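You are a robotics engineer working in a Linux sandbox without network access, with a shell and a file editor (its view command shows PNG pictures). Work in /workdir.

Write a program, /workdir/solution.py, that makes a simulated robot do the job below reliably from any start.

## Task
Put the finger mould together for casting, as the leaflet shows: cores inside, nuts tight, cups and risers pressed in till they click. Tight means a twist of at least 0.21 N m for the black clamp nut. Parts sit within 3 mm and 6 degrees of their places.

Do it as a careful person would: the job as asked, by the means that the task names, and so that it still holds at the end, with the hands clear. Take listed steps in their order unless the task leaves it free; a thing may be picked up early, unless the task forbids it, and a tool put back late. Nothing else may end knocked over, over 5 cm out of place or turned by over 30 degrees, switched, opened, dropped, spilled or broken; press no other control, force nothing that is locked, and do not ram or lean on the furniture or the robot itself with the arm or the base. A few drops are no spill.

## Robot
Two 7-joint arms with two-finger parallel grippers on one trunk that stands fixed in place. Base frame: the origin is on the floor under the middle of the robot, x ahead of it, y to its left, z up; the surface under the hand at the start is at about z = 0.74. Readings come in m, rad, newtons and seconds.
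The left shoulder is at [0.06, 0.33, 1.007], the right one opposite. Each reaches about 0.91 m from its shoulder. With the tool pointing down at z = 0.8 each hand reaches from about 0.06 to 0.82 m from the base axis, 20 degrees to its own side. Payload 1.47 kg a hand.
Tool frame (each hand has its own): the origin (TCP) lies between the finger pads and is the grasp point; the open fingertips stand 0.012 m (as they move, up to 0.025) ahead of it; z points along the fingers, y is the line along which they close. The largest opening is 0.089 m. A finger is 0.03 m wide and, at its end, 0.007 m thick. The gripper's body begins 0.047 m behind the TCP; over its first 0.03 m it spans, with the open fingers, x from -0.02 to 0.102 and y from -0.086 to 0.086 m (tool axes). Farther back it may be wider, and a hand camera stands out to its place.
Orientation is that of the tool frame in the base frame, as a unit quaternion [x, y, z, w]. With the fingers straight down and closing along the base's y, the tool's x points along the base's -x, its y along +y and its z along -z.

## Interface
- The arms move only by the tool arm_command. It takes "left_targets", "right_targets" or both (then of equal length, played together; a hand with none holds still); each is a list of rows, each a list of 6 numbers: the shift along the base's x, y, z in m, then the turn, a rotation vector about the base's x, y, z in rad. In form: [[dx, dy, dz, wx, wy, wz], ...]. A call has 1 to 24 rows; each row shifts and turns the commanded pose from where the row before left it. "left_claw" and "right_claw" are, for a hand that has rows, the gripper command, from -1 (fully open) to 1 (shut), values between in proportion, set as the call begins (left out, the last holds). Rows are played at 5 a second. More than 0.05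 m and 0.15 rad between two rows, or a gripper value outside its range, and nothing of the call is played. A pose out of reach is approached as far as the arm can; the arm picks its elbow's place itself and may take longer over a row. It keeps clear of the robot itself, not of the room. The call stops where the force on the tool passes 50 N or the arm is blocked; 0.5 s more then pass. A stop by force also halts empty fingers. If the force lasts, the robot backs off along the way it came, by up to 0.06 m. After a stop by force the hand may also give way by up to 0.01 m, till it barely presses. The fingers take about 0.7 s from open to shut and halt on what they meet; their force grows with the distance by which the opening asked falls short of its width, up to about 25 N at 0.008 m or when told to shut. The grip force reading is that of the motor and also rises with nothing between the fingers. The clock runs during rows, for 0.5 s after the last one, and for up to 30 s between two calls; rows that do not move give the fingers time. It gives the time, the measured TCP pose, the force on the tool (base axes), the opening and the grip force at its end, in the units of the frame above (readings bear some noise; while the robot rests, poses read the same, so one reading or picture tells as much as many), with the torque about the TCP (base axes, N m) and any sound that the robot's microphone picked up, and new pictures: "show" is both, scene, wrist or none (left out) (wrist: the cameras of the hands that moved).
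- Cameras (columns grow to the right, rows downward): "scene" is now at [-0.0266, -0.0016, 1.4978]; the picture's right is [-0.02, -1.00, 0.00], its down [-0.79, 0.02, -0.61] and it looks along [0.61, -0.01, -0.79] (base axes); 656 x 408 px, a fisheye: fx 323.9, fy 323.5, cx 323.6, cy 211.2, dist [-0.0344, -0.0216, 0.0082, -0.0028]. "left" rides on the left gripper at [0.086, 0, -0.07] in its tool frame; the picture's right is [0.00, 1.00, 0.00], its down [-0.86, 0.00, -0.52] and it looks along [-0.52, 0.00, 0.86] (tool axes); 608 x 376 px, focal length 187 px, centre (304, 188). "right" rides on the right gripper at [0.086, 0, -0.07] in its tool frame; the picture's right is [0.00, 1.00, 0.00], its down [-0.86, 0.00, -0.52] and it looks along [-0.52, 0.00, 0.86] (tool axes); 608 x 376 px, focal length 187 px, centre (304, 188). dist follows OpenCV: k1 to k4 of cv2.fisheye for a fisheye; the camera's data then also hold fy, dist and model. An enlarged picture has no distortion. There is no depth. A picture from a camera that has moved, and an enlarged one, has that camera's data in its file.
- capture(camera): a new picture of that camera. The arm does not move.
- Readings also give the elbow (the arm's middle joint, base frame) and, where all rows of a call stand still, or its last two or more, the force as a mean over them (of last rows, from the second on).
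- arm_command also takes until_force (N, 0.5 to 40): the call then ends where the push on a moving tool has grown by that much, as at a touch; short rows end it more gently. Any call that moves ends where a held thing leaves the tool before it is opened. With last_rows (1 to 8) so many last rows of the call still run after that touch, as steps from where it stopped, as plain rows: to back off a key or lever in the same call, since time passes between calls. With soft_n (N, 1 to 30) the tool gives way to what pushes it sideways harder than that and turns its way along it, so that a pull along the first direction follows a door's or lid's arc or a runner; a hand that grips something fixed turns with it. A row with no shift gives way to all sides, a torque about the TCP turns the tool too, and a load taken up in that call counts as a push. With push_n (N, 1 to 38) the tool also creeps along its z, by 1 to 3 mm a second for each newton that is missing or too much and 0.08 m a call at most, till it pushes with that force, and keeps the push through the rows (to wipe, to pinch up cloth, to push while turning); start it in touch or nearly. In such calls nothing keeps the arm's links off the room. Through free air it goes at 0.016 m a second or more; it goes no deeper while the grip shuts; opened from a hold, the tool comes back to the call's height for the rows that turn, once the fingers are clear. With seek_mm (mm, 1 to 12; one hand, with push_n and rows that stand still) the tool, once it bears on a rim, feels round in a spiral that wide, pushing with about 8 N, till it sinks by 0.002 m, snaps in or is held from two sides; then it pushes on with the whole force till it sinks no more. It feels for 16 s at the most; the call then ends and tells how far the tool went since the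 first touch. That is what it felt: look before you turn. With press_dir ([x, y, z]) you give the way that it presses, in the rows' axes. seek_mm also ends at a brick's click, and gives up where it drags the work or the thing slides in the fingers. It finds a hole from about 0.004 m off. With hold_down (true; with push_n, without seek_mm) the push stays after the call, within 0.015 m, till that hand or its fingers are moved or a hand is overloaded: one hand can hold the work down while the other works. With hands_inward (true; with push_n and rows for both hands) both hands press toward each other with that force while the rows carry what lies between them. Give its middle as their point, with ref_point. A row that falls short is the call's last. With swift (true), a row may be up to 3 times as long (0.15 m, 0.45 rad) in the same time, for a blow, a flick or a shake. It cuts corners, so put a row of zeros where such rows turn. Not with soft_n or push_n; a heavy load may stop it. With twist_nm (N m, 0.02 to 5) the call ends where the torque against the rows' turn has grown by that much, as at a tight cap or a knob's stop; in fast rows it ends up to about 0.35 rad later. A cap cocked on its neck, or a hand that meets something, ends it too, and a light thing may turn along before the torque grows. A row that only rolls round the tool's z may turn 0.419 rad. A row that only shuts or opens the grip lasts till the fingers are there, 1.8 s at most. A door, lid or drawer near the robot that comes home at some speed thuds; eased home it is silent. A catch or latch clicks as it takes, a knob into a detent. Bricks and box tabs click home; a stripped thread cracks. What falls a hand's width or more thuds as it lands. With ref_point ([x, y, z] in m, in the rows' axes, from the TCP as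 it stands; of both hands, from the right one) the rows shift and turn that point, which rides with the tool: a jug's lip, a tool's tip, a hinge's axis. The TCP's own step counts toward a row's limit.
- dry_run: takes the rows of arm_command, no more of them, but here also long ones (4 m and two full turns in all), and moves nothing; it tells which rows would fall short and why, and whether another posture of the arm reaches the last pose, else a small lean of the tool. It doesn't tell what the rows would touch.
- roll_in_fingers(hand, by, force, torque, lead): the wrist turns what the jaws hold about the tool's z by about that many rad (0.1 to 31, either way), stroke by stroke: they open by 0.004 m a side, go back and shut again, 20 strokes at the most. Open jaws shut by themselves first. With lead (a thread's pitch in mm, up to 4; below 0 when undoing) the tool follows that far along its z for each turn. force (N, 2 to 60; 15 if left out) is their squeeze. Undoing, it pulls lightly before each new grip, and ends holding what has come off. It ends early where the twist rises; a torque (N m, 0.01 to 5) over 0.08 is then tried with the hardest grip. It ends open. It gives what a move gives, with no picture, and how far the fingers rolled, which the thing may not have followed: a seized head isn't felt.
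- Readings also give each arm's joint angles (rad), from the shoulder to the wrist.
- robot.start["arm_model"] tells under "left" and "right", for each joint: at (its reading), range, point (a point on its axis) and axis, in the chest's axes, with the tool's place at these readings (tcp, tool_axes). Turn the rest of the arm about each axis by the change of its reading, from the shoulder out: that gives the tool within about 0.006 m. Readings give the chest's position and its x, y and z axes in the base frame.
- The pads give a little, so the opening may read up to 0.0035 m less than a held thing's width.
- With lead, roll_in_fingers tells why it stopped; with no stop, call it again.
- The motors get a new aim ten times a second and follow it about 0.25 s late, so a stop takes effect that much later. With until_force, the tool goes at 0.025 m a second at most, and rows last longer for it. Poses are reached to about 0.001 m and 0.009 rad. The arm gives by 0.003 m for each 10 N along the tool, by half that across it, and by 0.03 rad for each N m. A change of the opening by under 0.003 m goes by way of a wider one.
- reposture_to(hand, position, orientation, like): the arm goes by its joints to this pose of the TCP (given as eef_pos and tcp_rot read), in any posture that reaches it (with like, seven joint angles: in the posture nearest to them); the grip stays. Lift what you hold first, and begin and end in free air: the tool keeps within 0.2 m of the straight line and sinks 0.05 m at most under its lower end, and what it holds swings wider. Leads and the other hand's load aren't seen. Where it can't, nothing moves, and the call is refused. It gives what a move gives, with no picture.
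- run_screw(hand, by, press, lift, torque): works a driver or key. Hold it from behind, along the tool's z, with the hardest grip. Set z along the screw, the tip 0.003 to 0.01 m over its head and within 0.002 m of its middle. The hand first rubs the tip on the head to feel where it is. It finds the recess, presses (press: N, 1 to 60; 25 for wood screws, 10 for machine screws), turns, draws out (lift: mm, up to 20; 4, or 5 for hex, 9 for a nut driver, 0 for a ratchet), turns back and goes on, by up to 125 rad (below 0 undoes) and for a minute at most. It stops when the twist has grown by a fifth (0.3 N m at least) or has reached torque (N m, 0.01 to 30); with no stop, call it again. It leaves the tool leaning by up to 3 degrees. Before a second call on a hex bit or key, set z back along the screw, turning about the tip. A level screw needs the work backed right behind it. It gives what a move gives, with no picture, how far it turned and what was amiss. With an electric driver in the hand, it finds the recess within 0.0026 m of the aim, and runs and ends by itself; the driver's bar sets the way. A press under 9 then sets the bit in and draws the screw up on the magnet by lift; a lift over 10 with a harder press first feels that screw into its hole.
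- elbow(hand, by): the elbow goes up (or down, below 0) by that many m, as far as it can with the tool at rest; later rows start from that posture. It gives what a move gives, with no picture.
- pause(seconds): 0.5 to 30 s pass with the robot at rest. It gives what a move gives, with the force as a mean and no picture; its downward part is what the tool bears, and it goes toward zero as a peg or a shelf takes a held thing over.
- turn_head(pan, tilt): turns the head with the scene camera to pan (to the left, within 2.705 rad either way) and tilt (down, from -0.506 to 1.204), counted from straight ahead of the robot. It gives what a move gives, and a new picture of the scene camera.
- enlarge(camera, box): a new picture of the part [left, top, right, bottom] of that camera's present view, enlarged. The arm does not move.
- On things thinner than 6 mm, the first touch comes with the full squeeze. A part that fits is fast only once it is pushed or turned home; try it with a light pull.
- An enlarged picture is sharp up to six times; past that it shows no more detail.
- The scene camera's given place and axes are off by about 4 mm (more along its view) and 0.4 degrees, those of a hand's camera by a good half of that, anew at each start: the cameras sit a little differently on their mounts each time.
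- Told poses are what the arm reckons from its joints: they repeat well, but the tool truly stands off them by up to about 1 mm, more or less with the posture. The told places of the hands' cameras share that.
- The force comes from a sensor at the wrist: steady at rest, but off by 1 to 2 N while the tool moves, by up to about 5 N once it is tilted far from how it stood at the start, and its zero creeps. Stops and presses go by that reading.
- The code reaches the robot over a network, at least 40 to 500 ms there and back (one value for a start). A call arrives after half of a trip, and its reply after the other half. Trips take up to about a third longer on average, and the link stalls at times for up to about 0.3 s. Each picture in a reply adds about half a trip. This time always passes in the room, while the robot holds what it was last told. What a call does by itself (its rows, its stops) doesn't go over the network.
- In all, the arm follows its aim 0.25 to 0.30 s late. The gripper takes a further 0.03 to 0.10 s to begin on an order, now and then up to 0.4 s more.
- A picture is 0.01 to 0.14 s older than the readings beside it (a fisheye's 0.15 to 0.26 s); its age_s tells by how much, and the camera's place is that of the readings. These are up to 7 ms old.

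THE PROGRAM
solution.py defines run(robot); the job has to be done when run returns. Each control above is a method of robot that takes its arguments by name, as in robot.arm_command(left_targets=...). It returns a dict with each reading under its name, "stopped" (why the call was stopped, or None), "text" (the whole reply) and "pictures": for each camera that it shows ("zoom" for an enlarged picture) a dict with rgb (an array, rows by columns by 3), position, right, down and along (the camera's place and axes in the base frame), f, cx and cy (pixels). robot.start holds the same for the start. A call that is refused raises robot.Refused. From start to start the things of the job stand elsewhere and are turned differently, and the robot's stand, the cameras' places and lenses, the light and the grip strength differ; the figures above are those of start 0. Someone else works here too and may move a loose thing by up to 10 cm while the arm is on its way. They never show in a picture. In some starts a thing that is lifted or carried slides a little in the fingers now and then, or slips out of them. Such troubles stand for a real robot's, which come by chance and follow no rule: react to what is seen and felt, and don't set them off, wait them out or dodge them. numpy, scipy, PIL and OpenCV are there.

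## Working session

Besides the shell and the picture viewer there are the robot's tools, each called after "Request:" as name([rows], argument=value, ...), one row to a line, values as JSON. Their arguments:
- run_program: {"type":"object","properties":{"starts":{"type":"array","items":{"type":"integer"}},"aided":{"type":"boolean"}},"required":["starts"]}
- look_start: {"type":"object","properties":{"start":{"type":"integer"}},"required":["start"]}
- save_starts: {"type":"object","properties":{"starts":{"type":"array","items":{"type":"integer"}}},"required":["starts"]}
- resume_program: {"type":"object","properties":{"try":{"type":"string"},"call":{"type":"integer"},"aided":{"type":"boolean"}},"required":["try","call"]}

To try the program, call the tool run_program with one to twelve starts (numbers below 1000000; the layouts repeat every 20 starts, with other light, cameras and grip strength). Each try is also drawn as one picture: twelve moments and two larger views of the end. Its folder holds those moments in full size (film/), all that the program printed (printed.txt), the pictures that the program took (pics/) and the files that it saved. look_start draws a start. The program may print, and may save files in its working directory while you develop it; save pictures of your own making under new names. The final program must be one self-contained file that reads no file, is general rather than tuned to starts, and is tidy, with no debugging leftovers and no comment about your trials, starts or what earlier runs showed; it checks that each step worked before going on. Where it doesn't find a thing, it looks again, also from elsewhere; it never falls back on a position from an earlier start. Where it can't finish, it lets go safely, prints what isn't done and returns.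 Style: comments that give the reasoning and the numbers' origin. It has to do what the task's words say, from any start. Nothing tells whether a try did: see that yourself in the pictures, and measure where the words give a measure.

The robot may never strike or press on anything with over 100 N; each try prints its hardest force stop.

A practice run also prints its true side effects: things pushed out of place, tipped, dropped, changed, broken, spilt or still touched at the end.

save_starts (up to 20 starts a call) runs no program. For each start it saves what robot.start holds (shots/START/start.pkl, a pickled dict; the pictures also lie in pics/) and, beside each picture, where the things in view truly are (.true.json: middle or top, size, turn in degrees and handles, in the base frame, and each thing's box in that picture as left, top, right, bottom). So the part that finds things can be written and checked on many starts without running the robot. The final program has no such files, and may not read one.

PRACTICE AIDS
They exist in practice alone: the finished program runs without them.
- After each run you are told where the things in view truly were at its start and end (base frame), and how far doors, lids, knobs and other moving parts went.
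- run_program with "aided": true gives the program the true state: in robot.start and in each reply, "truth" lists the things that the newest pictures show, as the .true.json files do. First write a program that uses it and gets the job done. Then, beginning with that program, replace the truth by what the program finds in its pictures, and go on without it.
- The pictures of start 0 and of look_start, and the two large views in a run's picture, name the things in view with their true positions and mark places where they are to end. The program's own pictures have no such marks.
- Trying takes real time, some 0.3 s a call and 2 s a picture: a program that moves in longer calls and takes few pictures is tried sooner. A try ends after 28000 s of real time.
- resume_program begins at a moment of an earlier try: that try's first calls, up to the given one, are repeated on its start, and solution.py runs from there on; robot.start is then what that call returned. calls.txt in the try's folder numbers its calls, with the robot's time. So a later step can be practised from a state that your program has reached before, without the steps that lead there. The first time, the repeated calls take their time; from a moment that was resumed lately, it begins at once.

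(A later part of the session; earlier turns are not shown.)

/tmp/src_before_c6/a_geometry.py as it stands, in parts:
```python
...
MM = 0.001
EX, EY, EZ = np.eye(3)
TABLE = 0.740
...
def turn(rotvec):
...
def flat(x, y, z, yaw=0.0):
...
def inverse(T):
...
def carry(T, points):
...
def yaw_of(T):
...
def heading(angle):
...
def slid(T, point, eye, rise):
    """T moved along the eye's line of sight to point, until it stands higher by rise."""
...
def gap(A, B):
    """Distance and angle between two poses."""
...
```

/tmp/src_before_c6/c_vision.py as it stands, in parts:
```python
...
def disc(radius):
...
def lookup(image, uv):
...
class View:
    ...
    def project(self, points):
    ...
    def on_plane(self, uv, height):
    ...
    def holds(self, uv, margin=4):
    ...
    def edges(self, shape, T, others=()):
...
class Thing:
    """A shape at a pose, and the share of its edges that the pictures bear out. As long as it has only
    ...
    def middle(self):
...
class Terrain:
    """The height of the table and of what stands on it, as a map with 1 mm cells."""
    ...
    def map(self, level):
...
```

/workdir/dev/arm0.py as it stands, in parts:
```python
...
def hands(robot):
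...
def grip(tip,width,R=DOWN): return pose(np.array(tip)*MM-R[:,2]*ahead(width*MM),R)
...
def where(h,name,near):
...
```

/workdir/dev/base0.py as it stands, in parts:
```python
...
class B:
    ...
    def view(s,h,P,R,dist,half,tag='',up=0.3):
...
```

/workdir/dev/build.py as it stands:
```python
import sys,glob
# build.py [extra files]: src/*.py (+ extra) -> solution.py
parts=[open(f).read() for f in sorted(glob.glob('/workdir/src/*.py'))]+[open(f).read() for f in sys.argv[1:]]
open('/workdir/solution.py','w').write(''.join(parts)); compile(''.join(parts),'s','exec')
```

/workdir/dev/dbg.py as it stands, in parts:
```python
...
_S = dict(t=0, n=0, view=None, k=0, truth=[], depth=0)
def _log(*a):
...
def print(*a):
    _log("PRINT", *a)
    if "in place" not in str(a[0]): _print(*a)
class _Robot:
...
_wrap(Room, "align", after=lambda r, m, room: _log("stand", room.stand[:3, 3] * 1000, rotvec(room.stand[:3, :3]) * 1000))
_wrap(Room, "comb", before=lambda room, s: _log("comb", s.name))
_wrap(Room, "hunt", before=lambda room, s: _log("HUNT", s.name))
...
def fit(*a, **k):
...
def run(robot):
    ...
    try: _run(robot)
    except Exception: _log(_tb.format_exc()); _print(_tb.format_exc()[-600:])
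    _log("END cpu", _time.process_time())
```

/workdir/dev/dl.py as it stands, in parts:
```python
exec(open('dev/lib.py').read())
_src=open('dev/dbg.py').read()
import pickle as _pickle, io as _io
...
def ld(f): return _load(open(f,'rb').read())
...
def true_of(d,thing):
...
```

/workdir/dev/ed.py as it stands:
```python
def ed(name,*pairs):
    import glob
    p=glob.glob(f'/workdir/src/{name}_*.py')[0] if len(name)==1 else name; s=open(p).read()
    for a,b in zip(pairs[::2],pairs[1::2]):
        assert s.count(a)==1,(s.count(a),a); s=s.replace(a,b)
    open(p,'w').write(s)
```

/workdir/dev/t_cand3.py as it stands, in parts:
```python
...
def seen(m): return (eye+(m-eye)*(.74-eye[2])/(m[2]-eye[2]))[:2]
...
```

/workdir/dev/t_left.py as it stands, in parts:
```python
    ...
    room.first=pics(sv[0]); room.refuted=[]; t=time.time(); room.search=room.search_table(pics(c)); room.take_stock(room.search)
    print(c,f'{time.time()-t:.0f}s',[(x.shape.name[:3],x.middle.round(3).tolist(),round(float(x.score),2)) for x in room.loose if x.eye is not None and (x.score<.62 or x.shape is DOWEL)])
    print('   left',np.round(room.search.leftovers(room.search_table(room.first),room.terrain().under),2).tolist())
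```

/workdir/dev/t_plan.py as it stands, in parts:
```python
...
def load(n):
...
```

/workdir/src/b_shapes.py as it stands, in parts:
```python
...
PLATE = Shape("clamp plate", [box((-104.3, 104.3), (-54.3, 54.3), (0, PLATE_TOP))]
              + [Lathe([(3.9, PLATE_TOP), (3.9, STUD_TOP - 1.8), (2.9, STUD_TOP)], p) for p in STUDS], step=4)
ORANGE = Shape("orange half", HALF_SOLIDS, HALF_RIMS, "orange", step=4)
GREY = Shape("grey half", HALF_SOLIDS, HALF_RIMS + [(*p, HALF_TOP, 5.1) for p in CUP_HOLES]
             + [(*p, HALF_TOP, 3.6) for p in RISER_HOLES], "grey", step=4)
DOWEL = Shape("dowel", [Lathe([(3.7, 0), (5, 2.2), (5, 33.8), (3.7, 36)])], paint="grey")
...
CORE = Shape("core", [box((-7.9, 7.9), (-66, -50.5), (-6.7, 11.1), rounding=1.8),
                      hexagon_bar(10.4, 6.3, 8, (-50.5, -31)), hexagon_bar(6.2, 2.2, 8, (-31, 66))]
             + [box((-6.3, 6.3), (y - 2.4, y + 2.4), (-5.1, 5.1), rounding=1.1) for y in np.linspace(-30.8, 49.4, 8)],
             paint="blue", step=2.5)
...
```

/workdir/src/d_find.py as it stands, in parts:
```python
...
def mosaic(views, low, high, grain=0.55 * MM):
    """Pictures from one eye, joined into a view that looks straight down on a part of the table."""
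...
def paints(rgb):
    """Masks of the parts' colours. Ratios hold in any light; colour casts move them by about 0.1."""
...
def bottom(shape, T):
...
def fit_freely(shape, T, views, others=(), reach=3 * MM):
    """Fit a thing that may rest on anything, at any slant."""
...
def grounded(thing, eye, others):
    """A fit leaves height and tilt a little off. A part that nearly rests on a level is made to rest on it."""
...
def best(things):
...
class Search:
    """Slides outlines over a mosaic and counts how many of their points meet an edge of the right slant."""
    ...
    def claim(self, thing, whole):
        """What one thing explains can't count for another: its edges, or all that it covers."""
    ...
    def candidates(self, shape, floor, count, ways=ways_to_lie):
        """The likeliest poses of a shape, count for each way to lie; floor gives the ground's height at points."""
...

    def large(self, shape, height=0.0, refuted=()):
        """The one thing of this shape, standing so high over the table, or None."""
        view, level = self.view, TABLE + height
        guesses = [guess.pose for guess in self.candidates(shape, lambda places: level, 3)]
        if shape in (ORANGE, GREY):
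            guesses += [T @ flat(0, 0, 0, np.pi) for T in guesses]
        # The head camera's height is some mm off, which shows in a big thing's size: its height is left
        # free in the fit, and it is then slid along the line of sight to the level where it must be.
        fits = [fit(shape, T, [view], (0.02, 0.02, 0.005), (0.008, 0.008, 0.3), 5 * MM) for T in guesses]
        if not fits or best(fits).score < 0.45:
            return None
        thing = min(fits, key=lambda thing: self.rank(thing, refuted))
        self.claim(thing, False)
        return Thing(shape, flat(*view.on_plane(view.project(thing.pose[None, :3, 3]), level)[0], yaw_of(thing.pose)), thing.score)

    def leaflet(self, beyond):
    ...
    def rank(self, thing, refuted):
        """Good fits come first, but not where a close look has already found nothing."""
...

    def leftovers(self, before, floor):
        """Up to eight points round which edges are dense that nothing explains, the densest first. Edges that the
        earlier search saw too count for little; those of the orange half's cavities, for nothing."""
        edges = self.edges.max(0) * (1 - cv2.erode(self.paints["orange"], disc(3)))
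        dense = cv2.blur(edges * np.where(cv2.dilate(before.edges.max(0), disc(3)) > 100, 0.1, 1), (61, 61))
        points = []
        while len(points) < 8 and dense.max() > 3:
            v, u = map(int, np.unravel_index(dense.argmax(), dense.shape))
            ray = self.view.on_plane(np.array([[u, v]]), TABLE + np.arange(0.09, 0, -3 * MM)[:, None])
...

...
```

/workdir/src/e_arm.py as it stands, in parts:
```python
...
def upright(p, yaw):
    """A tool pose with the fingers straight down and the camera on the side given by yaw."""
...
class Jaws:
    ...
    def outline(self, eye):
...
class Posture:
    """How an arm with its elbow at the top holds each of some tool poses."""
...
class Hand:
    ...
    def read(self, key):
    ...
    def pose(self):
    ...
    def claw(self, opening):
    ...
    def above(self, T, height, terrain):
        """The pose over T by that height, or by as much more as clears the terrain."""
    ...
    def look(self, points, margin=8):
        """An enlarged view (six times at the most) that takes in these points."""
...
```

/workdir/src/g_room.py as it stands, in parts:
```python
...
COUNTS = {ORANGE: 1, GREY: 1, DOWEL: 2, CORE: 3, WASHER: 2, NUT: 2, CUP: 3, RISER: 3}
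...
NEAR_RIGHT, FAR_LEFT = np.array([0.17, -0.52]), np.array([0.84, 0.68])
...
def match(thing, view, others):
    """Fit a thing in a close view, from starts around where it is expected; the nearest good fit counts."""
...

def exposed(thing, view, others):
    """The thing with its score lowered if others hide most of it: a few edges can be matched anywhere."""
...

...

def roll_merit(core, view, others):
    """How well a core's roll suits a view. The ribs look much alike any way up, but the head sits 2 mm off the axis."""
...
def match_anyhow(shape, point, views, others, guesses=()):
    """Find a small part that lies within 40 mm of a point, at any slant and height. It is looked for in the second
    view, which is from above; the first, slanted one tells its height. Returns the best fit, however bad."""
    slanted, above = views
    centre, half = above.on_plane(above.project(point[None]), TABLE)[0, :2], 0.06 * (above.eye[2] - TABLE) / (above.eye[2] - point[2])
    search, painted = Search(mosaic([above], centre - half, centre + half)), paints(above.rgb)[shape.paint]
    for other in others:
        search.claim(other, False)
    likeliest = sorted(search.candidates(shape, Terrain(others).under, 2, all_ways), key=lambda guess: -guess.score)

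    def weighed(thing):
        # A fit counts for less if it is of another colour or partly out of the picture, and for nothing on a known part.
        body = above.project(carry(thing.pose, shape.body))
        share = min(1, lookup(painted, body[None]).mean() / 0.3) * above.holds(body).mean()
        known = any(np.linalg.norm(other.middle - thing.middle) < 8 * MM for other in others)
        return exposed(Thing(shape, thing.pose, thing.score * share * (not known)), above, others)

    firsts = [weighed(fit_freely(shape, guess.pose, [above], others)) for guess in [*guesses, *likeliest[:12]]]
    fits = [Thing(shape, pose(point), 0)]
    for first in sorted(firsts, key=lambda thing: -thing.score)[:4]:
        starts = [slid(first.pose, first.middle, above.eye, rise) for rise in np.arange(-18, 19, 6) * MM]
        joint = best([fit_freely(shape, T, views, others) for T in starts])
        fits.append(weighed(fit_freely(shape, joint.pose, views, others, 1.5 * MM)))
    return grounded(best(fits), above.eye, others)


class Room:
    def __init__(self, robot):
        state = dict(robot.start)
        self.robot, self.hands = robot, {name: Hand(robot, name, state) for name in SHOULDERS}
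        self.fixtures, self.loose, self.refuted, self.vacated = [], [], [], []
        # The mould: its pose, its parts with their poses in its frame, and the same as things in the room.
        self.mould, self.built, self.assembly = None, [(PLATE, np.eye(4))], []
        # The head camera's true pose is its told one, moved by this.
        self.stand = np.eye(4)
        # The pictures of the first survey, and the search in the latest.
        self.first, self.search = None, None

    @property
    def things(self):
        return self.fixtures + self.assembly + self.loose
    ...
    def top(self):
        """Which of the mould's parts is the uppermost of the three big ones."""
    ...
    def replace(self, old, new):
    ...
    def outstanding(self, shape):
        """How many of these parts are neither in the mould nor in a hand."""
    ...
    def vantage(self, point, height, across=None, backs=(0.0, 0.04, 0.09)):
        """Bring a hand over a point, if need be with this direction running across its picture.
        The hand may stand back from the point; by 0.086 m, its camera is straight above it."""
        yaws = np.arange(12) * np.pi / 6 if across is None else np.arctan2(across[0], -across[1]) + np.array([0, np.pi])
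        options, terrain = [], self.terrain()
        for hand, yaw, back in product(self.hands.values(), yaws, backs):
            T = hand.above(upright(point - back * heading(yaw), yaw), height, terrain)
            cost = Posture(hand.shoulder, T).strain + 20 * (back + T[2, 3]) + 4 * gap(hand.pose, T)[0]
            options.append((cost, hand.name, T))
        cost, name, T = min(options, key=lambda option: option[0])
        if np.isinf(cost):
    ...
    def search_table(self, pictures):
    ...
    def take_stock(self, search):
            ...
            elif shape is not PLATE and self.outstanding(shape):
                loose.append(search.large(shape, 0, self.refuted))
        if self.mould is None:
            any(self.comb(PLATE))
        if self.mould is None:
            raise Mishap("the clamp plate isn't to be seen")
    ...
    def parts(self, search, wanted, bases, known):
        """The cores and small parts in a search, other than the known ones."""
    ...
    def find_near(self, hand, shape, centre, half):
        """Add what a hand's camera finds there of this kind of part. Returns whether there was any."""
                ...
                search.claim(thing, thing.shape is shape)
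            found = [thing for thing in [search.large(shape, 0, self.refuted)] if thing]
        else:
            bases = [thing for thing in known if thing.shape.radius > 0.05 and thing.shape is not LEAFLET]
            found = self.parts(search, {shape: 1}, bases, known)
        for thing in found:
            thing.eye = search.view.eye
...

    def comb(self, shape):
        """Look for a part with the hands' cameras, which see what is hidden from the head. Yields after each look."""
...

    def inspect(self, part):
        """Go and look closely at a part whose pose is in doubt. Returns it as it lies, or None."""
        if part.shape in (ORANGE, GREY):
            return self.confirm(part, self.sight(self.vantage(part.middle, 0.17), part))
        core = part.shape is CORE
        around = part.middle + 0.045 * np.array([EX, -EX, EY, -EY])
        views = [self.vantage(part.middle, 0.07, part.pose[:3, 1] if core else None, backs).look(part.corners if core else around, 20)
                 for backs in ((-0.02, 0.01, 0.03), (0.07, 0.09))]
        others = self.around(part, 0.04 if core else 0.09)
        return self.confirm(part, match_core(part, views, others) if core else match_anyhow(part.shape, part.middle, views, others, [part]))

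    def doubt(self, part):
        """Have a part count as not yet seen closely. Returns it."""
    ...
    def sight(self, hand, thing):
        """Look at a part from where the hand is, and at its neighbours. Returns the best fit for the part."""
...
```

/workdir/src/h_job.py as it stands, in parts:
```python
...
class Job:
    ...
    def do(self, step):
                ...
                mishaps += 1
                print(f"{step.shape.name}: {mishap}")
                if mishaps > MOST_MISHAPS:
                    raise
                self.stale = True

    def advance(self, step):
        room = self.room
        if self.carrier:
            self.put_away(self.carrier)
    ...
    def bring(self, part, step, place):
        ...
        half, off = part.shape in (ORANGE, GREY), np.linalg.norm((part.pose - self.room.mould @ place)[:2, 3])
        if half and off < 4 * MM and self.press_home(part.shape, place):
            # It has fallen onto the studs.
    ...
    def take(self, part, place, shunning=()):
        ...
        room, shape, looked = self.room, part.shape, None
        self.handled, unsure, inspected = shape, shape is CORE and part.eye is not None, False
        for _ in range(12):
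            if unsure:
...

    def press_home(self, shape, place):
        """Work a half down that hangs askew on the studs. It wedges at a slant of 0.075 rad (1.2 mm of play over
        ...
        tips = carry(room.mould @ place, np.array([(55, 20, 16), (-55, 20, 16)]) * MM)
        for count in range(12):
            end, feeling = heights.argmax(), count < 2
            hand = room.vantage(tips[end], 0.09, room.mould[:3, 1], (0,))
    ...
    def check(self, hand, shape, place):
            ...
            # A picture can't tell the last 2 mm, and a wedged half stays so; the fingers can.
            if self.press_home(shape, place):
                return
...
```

```bash
cd /workdir; python3 - <<'E'
exec(open('dev/ed.py').read())
s=open('src/g_room.py').read()
a=s.index('def exposed('); b=s.index('def roll_merit(')
s=s[:a]+'''def share_in_sight(thing, view, others):
    """How much of a thing's outline is in the picture and not hidden."""
    whole = thing.shape.outline(carry(inverse(thing.pose), view.eye))[0]
    return len(view.edges(thing.shape, thing.pose, others)[0]) / max(len(whole), 1)


def exposed(thing, view, others):
    """The thing with its score lowered if little of it shows: a few edges can be matched anywhere."""
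    return Thing(thing.shape, thing.pose, thing.score * min(1, 2.5 * share_in_sight(thing, view, others)))


def match_half(half, view, others):
    """Fit a half that may have fallen onto other things: at any slant up to 0.3 rad, and up to 60 mm higher along
    the line on which it was seen. From afar, even which way round it lies is in doubt."""
    shape, eye = half.shape, view.eye if half.eye is None else half.eye
    slants = [pose(R=turn(axis * angle)) for axis, angle in product((EX, EY), (0.08, -0.08, 0.18, -0.18, 0.3, -0.3))]

    def fitted(T, reach):
        found = exposed(fit_freely(shape, T, [view], others, reach), view, others)
        return found if gap(found.pose, T)[0] < 0.025 and gap(found.pose, T)[1] < 0.25 else Thing(shape, T, 0)

    fits = [exposed(match(half, view, others), view, others)]
    for rise in np.arange(0, 61, 10) * MM:
        if best(fits).score < 0.85:
            starts = [slid(T, half.middle, eye, TABLE + rise - bottom(shape, T)) for T in [half.pose, *(half.pose @ slants)]]
            fits.append(fitted(best([fitted(T, 8 * MM) for T in starts]).pose, 2 * MM))
    found = best(fits) if best(fits).score > fits[0].score + 0.08 else fits[0]
    if half.eye is None:
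        return found
    return best([found, fitted(found.pose @ flat(0, 0, 0, np.pi), 2 * MM)])


'''+s[b:]
a=s.index('    slanted, above = views'); b=s.index('class Room:')
s=s[:a]+'''    slanted, above = views
    centre, half = above.on_plane(above.project(point[None]), TABLE)[0, :2], 0.06 * (above.eye[2] - TABLE) / (above.eye[2] - point[2])
    search, colours = Search(mosaic([above], centre - half, centre + half)), paints(above.rgb)
    painted = colours[shape.paint] | colours["black"] * (shape.paint == "grey")
    for other in others:
        search.claim(other, False)
    likeliest = sorted(search.candidates(shape, Terrain(others).under, 2, all_ways), key=lambda guess: -guess.score)

    def weighed(thing):
        # A fit counts for less if it is of another colour or partly out of the picture, and for nothing on a known part.
        body = above.project(carry(thing.pose, shape.body))
        share = min(1, lookup(painted, body[None]).mean() / 0.3) * above.holds(body).mean()
        known = any(np.linalg.norm(other.middle - thing.middle) < 8 * MM for other in others)
        return exposed(Thing(shape, thing.pose, thing.score * share * (not known)), above, others)

    def borne_out(T):
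        # The worse of the views counts: chance matches edges in one, but hardly in both. A view that hides
        # the part says nothing against it. Nothing lies under the table's top.
        scores = [fit(shape, T, [view], 0.5 * MM, 0.01, 1.5 * MM, others=others).score for view in views]
        hidden = share_in_sight(Thing(shape, T), slanted, others) < 0.4
        score = 0.75 * scores[1] if hidden else min(scores) + 0.1 * max(scores) - 0.09
        return weighed(Thing(shape, T, score * (bottom(shape, T) > TABLE - 4 * MM)))

    firsts = [weighed(fit_freely(shape, guess.pose, [above], others)) for guess in [*guesses, *likeliest[:12]]]
    fits = [Thing(shape, pose(point), 0)]
    for first in sorted(firsts, key=lambda thing: -thing.score)[:4]:
        starts = [slid(first.pose, first.middle, above.eye, rise) for rise in np.arange(-18, 19, 6) * MM]
        joint = best([fit_freely(shape, T, views, others) for T in starts])
        fits += [borne_out(first.pose), borne_out(fit_freely(shape, joint.pose, views, others, 1.5 * MM).pose)]
    return grounded(best(fits), above.eye, others)


'''+s[b:]
open('src/g_room.py','w').write(s)
E
python3 dev/build.py; cat > dev/t_any2.py <<'E'
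exec(open('dev/dl.py').read())
out=[]
for f in sys.argv[1:]:
    d=ld(f); r=match_anyhow(d['thing'].shape,d['point'],d['views'],d['others'],[d['thing']]); t=true_of(d,r); t0=true_of(d,d['found'])
    if t or t0 or r.score>.45: print(f[9:-4],r.shape.name,'TRUE' if t else 'was' if t0 else '-',f"{r.score:.2f} old {d['found'].score:.2f}",((t['centre']-r.middle)*1000).round() if t else r.middle.round(3))
E
export OMP_NUM_THREADS=1; (python3 dev/t_any2.py runs/023_start30/v*a.pkl >/tmp/a.txt & python3 dev/t_any2.py runs/023_start2[49]/v*a.pkl > /tmp/b.txt; wait); cat /tmp/a.txt /tmp/b.txt
```

```text
start30/v0435a cup TRUE 0.94 old 0.55 [ 0.  0. -1.]
start30/v0439a cup TRUE 0.88 old 0.38 [ 0.  0. -1.]
start30/v0443a cup TRUE 0.91 old 0.92 [0. 1. 0.]
start30/v0476a cup - 0.52 old 0.59 [0.487 0.024 0.766]
start30/v0517a cup TRUE 0.93 old 0.54 [ 1.  0. -1.]
start30/v0522a cup TRUE 0.88 old 0.46 [ 1.  0. -1.]
start30/v0572a cup - 0.53 old 0.97 [0.49  0.19  0.761]
start30/v0592a cup TRUE 0.95 old 0.56 [ 1.  0. -1.]
start30/v0686a cup - 0.51 old 0.55 [0.441 0.083 0.759]
start30/v0708a cup TRUE 0.91 old 0.36 [ 0.  0. -1.]
start24/v0103a dowel TRUE 0.95 old 0.93 [ 1. -1. -0.]
start24/v0324a dowel - 0.45 old 0.64 [0.372 0.525 0.745]
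start24/v0675a riser TRUE 0.79 old 0.75 [-0.  0. -0.]
start24/v0693a riser was 0.46 old 0.68 [0.564 0.079 0.768]
start24/v0729a riser TRUE 0.87 old 0.83 [-0. -1. -0.]
start24/v0758a riser TRUE 0.83 old 0.87 [-1. -1. -0.]
```

```bash
cd /workdir; python3 - <<'E'
exec(open('dev/ed.py').read())
ed('g',
'''        score = 0.75 * scores[1] if hidden else min(scores) + 0.1 * max(scores) - 0.09
''','''        score = 0.7 * scores[1] if hidden else 0.8 * min(scores) + 0.12 * max(scores)
''',
'''        """Bring a hand over a point, if need be with this direction running across its picture.
        The hand may stand back from the point; by 0.086 m, its camera is straight above it."""
        yaws = np.arange(12) * np.pi / 6 if across is None else np.arctan2(across[0], -across[1]) + np.array([0, np.pi])
        options, terrain = [], self.terrain()
        for hand, yaw, back in product(self.hands.values(), yaws, backs):
            T = hand.above(upright(point - back * heading(yaw), yaw), height, terrain)
            cost = Posture(hand.shoulder, T).strain + 20 * (back + T[2, 3]) + 4 * gap(hand.pose, T)[0]
            options.append((cost, hand.name, T))
''','''        """Bring a hand over a point, if it can with this direction running across its picture.
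        The hand may stand back from the point; by 0.086 m, its camera is straight above it."""
        options, terrain, wanted = [], self.terrain(), 0 if across is None else np.arctan2(across[0], -across[1])
        for hand, yaw, back in product(self.hands.values(), wanted + np.arange(12) * np.pi / 6, backs):
            T = hand.above(upright(point - back * heading(yaw), yaw), height, terrain)
            cost = Posture(hand.shoulder, T).strain + 20 * (back + T[2, 3]) + 4 * gap(hand.pose, T)[0]
            options.append((cost + 40 * (across is not None) * abs(np.sin(yaw - wanted)), hand.name, T))
''',
'''                loose.append(search.large(shape, 0, self.refuted))
        if self.mould is None:
            any(self.comb(PLATE))
''','''                loose.append(search.half(shape, self.refuted))
        if self.mould is None:
            any(self.comb(PLATE, (NEAR_RIGHT + FAR_LEFT) / 2))
''',
'''            found = [thing for thing in [search.large(shape, 0, self.refuted)] if thing]
''','''            found = [thing for thing in [search.large(shape) if shape is PLATE else search.half(shape, self.refuted)] if thing]
''',
'''            found = self.parts(search, {shape: 1}, bases, known)
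''','''            found = self.parts(search, {shape: 2}, bases, known)
''')
s=open('src/g_room.py').read()
a=s.index('    def comb('); b=s.index('    def inspect(')
s=s[:a]+'''    def comb(self, shape, around):
        """Look for a part with the hands' cameras, which see what is hidden from the head: first around this point
        (x, y), then ever farther from it. Yields after each look."""
        big = shape in (PLATE, ORANGE, GREY)
        columns, spacing, height, half = ((0.42,), 0.24, 0.27, 0.22) if big else ((0.29, 0.47, 0.65), 0.19, 0.16, 0.11)
        grid = sorted(product(columns, np.arange(0.54, -0.45, -spacing)), key=lambda centre: np.linalg.norm(centre - around))
        for x, y in [around, *grid]:
            centre = np.array([x, y, TABLE])
            try:
                yield self.find_near(self.vantage(centre, height), shape, centre, half)
            except Mishap:
                continue

    def hunt(self, shape):
        """Make sure of all loose parts of one kind. A missing one is looked for where it was last known to be, then
        wherever something new shows near there in the last survey, then all over the table."""
        def complete():
            for part in [part for part in self.loose if part.shape is shape and part.eye is not None]:
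                if sum(other.shape is shape and other.eye is None for other in self.loose) >= self.outstanding(shape):
                    self.loose.remove(part)
                else:
                    self.inspect(part)
            return sum(part.shape is shape for part in self.loose) >= self.outstanding(shape)

        def lies_near(point):
            self.loose.append(self.doubt(Thing(shape, pose(point - shape.middle))))
            return complete()

        if complete():
            return
        last = self.last_known.get(shape, self.mould[:3, 3])
        looks, points = (complete() for _ in self.comb(shape, last[:2])), []
        if shape.radius < 0.05:
            floor = self.terrain().under
            points = [last + (floor(last) + 5 * MM - last[2]) * EZ] + self.search.leftovers(self.search_table(self.first), floor, last)
        return any(map(lies_near, points[:1])) or next(looks, False) or any(map(lies_near, points[1:])) or any(looks)

'''+s[b:]
open('src/g_room.py','w').write(s)
ed('g','''        """Go and look closely at a part whose pose is in doubt. Returns it as it lies, or None."""
        if part.shape in (ORANGE, GREY):
            return self.confirm(part, self.sight(self.vantage(part.middle, 0.17), part))
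        core = part.shape is CORE
        around = part.middle + 0.045 * np.array([EX, -EX, EY, -EY])
        views = [self.vantage(part.middle, 0.07, part.pose[:3, 1] if core else None, backs).look(part.corners if core else around, 20)
                 for backs in ((-0.02, 0.01, 0.03), (0.07, 0.09))]
''','''        """Go and look closely at a part whose pose is in doubt. Returns it as it lies, or None."""
        core = part.shape is CORE
        around = part.corners if core else part.middle + 0.045 * np.array([EX, -EX, EY, -EY])
        try:
            if part.shape in (ORANGE, GREY):
                return self.confirm(part, self.sight(self.vantage(part.middle, 0.17), part))
            views = [self.vantage(part.middle, 0.07, part.pose[:3, 1] if core else None, backs).look(around, 20)
                     for backs in ((-0.02, 0.01, 0.03), (0.07, 0.09))]
        except Mishap:
            return self.refute(part)
''',
'''        # The pictures of the first survey, and the search in the latest.
        self.first, self.search = None, None
''','''        # The pictures of the first survey, and the search in the latest.
        self.first, self.search = None, None
        # For each kind of part, where one was last handled.
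        self.last_known = {}
''')
ed('d','''    def leftovers(self, before, floor):
        """Up to eight points round which edges are dense that nothing explains, the densest first. Edges that the
        earlier search saw too count for little; those of the orange half's cavities, for nothing."""
        edges = self.edges.max(0) * (1 - cv2.erode(self.paints["orange"], disc(3)))
        dense = cv2.blur(edges * np.where(cv2.dilate(before.edges.max(0), disc(3)) > 100, 0.1, 1), (61, 61))
        points = []
        while len(points) < 8 and dense.max() > 3:
''','''    def leftovers(self, before, floor, near):
        """Up to five points round which edges are dense that nothing explains, the densest and nearest first. Edges
        that the earlier search saw too count for little; those of the orange half's cavities, for nothing."""
        edges = self.edges.max(0) * (1 - cv2.erode(self.paints["orange"], disc(3)))
        dense = cv2.blur(edges * np.where(cv2.dilate(before.edges.max(0), disc(3)) > 100, 0.1, 1), (61, 61))
        pixels = np.linalg.norm(np.indices(dense.shape).T - self.view.project(near)[::-1], axis=2).T
        dense *= np.exp(-(pixels * (self.view.eye[2] - TABLE) / self.view.f / 0.2) ** 2)
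        points = []
        while len(points) < 5 and dense.max() > 1.5:
''',
'''    def large(self, shape, height=0.0, refuted=()):
        """The one thing of this shape, standing so high over the table, or None."""
        view, level = self.view, TABLE + height
        guesses = [guess.pose for guess in self.candidates(shape, lambda places: level, 3)]
        if shape in (ORANGE, GREY):
            guesses += [T @ flat(0, 0, 0, np.pi) for T in guesses]
        # The head camera's height is some mm off, which shows in a big thing's size: its height is left
        # free in the fit, and it is then slid along the line of sight to the level where it must be.
        fits = [fit(shape, T, [view], (0.02, 0.02, 0.005), (0.008, 0.008, 0.3), 5 * MM) for T in guesses]
        if not fits or best(fits).score < 0.45:
            return None
        thing = min(fits, key=lambda thing: self.rank(thing, refuted))
        self.claim(thing, False)
        return Thing(shape, flat(*view.on_plane(view.project(thing.pose[None, :3, 3]), level)[0], yaw_of(thing.pose)), thing.score)
''','''    def level_fits(self, shape, level, sway):
        """Fits for a big shape that lies at about this level, and slants by about sway (rad)."""
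        guesses = [guess.pose for guess in self.candidates(shape, lambda places: level, 3)]
        if shape in (ORANGE, GREY):
            guesses += [T @ flat(0, 0, 0, np.pi) for T in guesses]
        return [fit(shape, T, [self.view], (0.02, 0.02, 0.005), (sway, sway, 0.3), 5 * MM) for T in guesses]

    def large(self, shape, height=0.0, refuted=(), least=0.45):
        """The one thing of this shape, standing so high over the table, or None."""
        # The head camera's height is some mm off, which shows in a big thing's size: its height is left
        # free in the fit, and it is then slid along the line of sight to the level where it must be.
        view, level = self.view, TABLE + height
        fits = self.level_fits(shape, level, 0.008)
        if not fits or best(fits).score < least:
            return None
        thing = min(fits, key=lambda thing: self.rank(thing, refuted))
        self.claim(thing, False)
        return Thing(shape, flat(*view.on_plane(view.project(thing.pose[None, :3, 3]), level)[0], yaw_of(thing.pose)), thing.score)

    def half(self, shape, refuted):
        """A loose half, or None. One that doesn't fit well on the table may have fallen onto other things."""
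        lying = self.large(shape, 0, refuted, 0.8)
        if lying:
            return lying
        fits = [found for level in TABLE + np.arange(0, 61, 15) * MM for found in self.level_fits(shape, level, 0.1)]
        fits = [fit_freely(shape, found.pose, [self.view]) for found in sorted(fits, key=lambda thing: self.rank(thing, refuted))[:8]]
        if not fits or best(fits).score < 0.45:
            return None
        thing = min(fits, key=lambda thing: self.rank(thing, refuted))
        self.claim(thing, True)
        return thing
''')
ed('h','''                print(f"{step.shape.name}: {mishap}")
''','''                print(f"{step.shape.name}: {mishap}")
                if isinstance(mishap, Drop):
                    self.room.last_known[mishap.shape] = mishap.point
''',
'''        self.handled, unsure, inspected = shape, shape is CORE and part.eye is not None, False
''','''        self.handled, room.last_known[shape] = shape, part.middle
        unsure, inspected = shape is CORE and part.eye is not None, False
''',
'''        for count in range(12):
            end, feeling''','''        for count in range(12):
            end, feeling''',
'def press_home(self, shape, place)','def press_home(self, place)',
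'self.press_home(part.shape, place)','self.press_home(place)',
'self.press_home(shape, place)','self.press_home(place)')
s=open('dev/dbg.py').read().replace('lambda room, s: _log("comb", s.name)','lambda room, s, a: _log("comb", s.name, a)'); open('dev/dbg.py','w').write(s)
s=open('dev/t_left.py').read().replace("room.terrain().under),2)","room.terrain().under,np.array([.5,.1,.74])),2)").replace("x.shape is DOWEL)])","x.shape in (DOWEL,GREY,ORANGE))],[(x.pose[:3,2].round(2),np.degrees(yaw_of(x.pose)).round()) for x in room.loose if x.shape in (GREY,ORANGE)])"); open('dev/t_left.py','w').write(s)
E
python3 dev/build.py; python3 dev/names.py 1; export OMP_NUM_THREADS=1; (python3 dev/t_left.py 023_start29 242 >/tmp/a.txt 2>&1 & (python3 dev/t_left.py 023_start30 94;python3 dev/t_left.py 023_start21 123) > /tmp/b.txt 2>&1; wait); cat /tmp/a.txt /tmp/b.txt
```

```text
unused []
unused local outline {'eye'}
8 8
242 43s [('gre', [0.465, -0.1, 0.783], 0.95), ('was', [0.439, -0.331, 0.744], 0.48)] [(array([-0.16, -0.17,  0.97]), np.float64(136.0))]
   left [[0.4, 0.05, 0.75], [0.49, 0.05, 0.75], [0.42, 0.05, 0.78], [0.54, 0.01, 0.76], [0.57, 0.16, 0.75]]
12 12
94 36s [('ora', [0.411, 0.251, 0.763], 0.94), ('dow', [0.626, 0.196, 0.758], 0.73), ('dow', [0.6, 0.202, 0.758], 0.7)] [(array([-0.1 ,  0.15,  0.98]), np.float64(-98.0)), (array([ 0., -0.,  1.]), np.float64(-91.0))]
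   left [[0.37, 0.17, 0.75], [0.4, 0.14, 0.75], [0.45, 0.17, 0.75], [0.34, 0.2, 0.75], [0.39, 0.1, 0.75]]
28 28
123 34s [('ora', [0.356, 0.219, 0.762], 0.96), ('ris', [0.245, 0.03, 0.746], 0.58), ('nut', [0.187, 0.306, 0.755], 0.55), ('ris', [0.325, 0.116, 0.746], 0.55), ('dow', [0.372, 0.047, 0.758], 0.78), ('dow', [0.597, 0.172, 0.758], 0.71)] [(array([-0.11,  0.1 ,  0.99]), np.float64(-77.0)), (array([0., 0., 1.]), np.float64(-110.0))]
   left [[0.35, 0.13, 0.75], [0.34, 0.09, 0.75], [0.4, 0.11, 0.75], [0.29, 0.18, 0.75], [0.56, 0.03, 0.75]]
```

```bash
cd /workdir; python3 - <<'E'
exec(open('dev/ed.py').read())
ed('h','''                self.stale = True

    def advance''','''                self.stale = True
        # A half that has fallen may have hidden or upset other parts.
        self.stale = mishaps > 0 and step.shape in (ORANGE, GREY)

    def advance''')
E
cat > dev/stress.py <<'E'

# ======================= STRESS: forced drops =======================
_D = dict(plan=set(), at=None, rng=None, job=None)
_travel = Hand.travel
def _tr(hand, T, terrain, opening=None):
    if hand.load and gap(hand.aim, T)[0] > 0.08:
        shape = hand.load.shape; key = (shape.name, [s for s, _ in _D['job'].room.built].count(shape))
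        if key in _D['plan']: _D['plan'].remove(key); _D['at'] = _D['rng'].uniform(0.2, 1.0)
    return _travel(hand, T, terrain, opening)
Hand.travel = _tr
_play2 = Hand.play
def _pl2(hand, poses, opening=None, **feel):
    if _D['at'] is None or not hand.load: return _play2(hand, poses, opening, **feel)
    k, _D['at'] = max(1, min(int(_D['at'] * len(poses)), len(poses) - 1)), None
    _play2(hand, poses[:k], opening); _log(f"FORCED DROP {hand.load.shape.name} row {k}/{len(poses)} at {np.round(hand.pose[:3, 3], 3).tolist()}")
    _play2(hand, poses[k:k + 2], hand.load.grip.width + 0.012); hand.claw(0)
Hand.play = _pl2
_do = Job.do
def _do2(job, step):
    _D['job'] = job
    if step.shape in _RUN: _do(job, step)
Job.do = _do2
_adv2 = Job.advance
def _adv3(job, step):
    if _S['t'] > _CAP: raise SystemError("debug time cap")
    return _adv2(job, step)
Job.advance = _adv3
MOST_MISHAPS = 5
_run2 = run
def run(robot):
    rng = _D['rng'] = np.random.default_rng(int(robot.start["pictures"]["scene"]["rgb"][::7, ::7].astype(int).sum()))
    _D['plan'] = {(shape.name, k) for shape, chance in _DROPS.items() for k in range(COUNTS[shape]) if rng.random() < chance}
    _log("PLAN", _D['plan']); _run2(robot)
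_DROPS = {ORANGE: 0.7, DOWEL: 0.9, CORE: 0.45}
_RUN, _CAP = (ORANGE, DOWEL, CORE), 1500
E
sed -i 's/_print(_tb.format_exc()\[-600:\])/_print(_tb.format_exc()[-300:])/; s/if "in place" not in str(a\[0\]): _print(\*a)/if "in place" not in str(a[0]) and "left the fingers" not in str(a[0]): _print(*a)/' dev/dbg.py
python3 dev/build.py dev/dbg.py dev/stress.py; python3 dev/names.py
```

```text
unused ['reducer_override', 'persistent_id', 'persistent_load']
```

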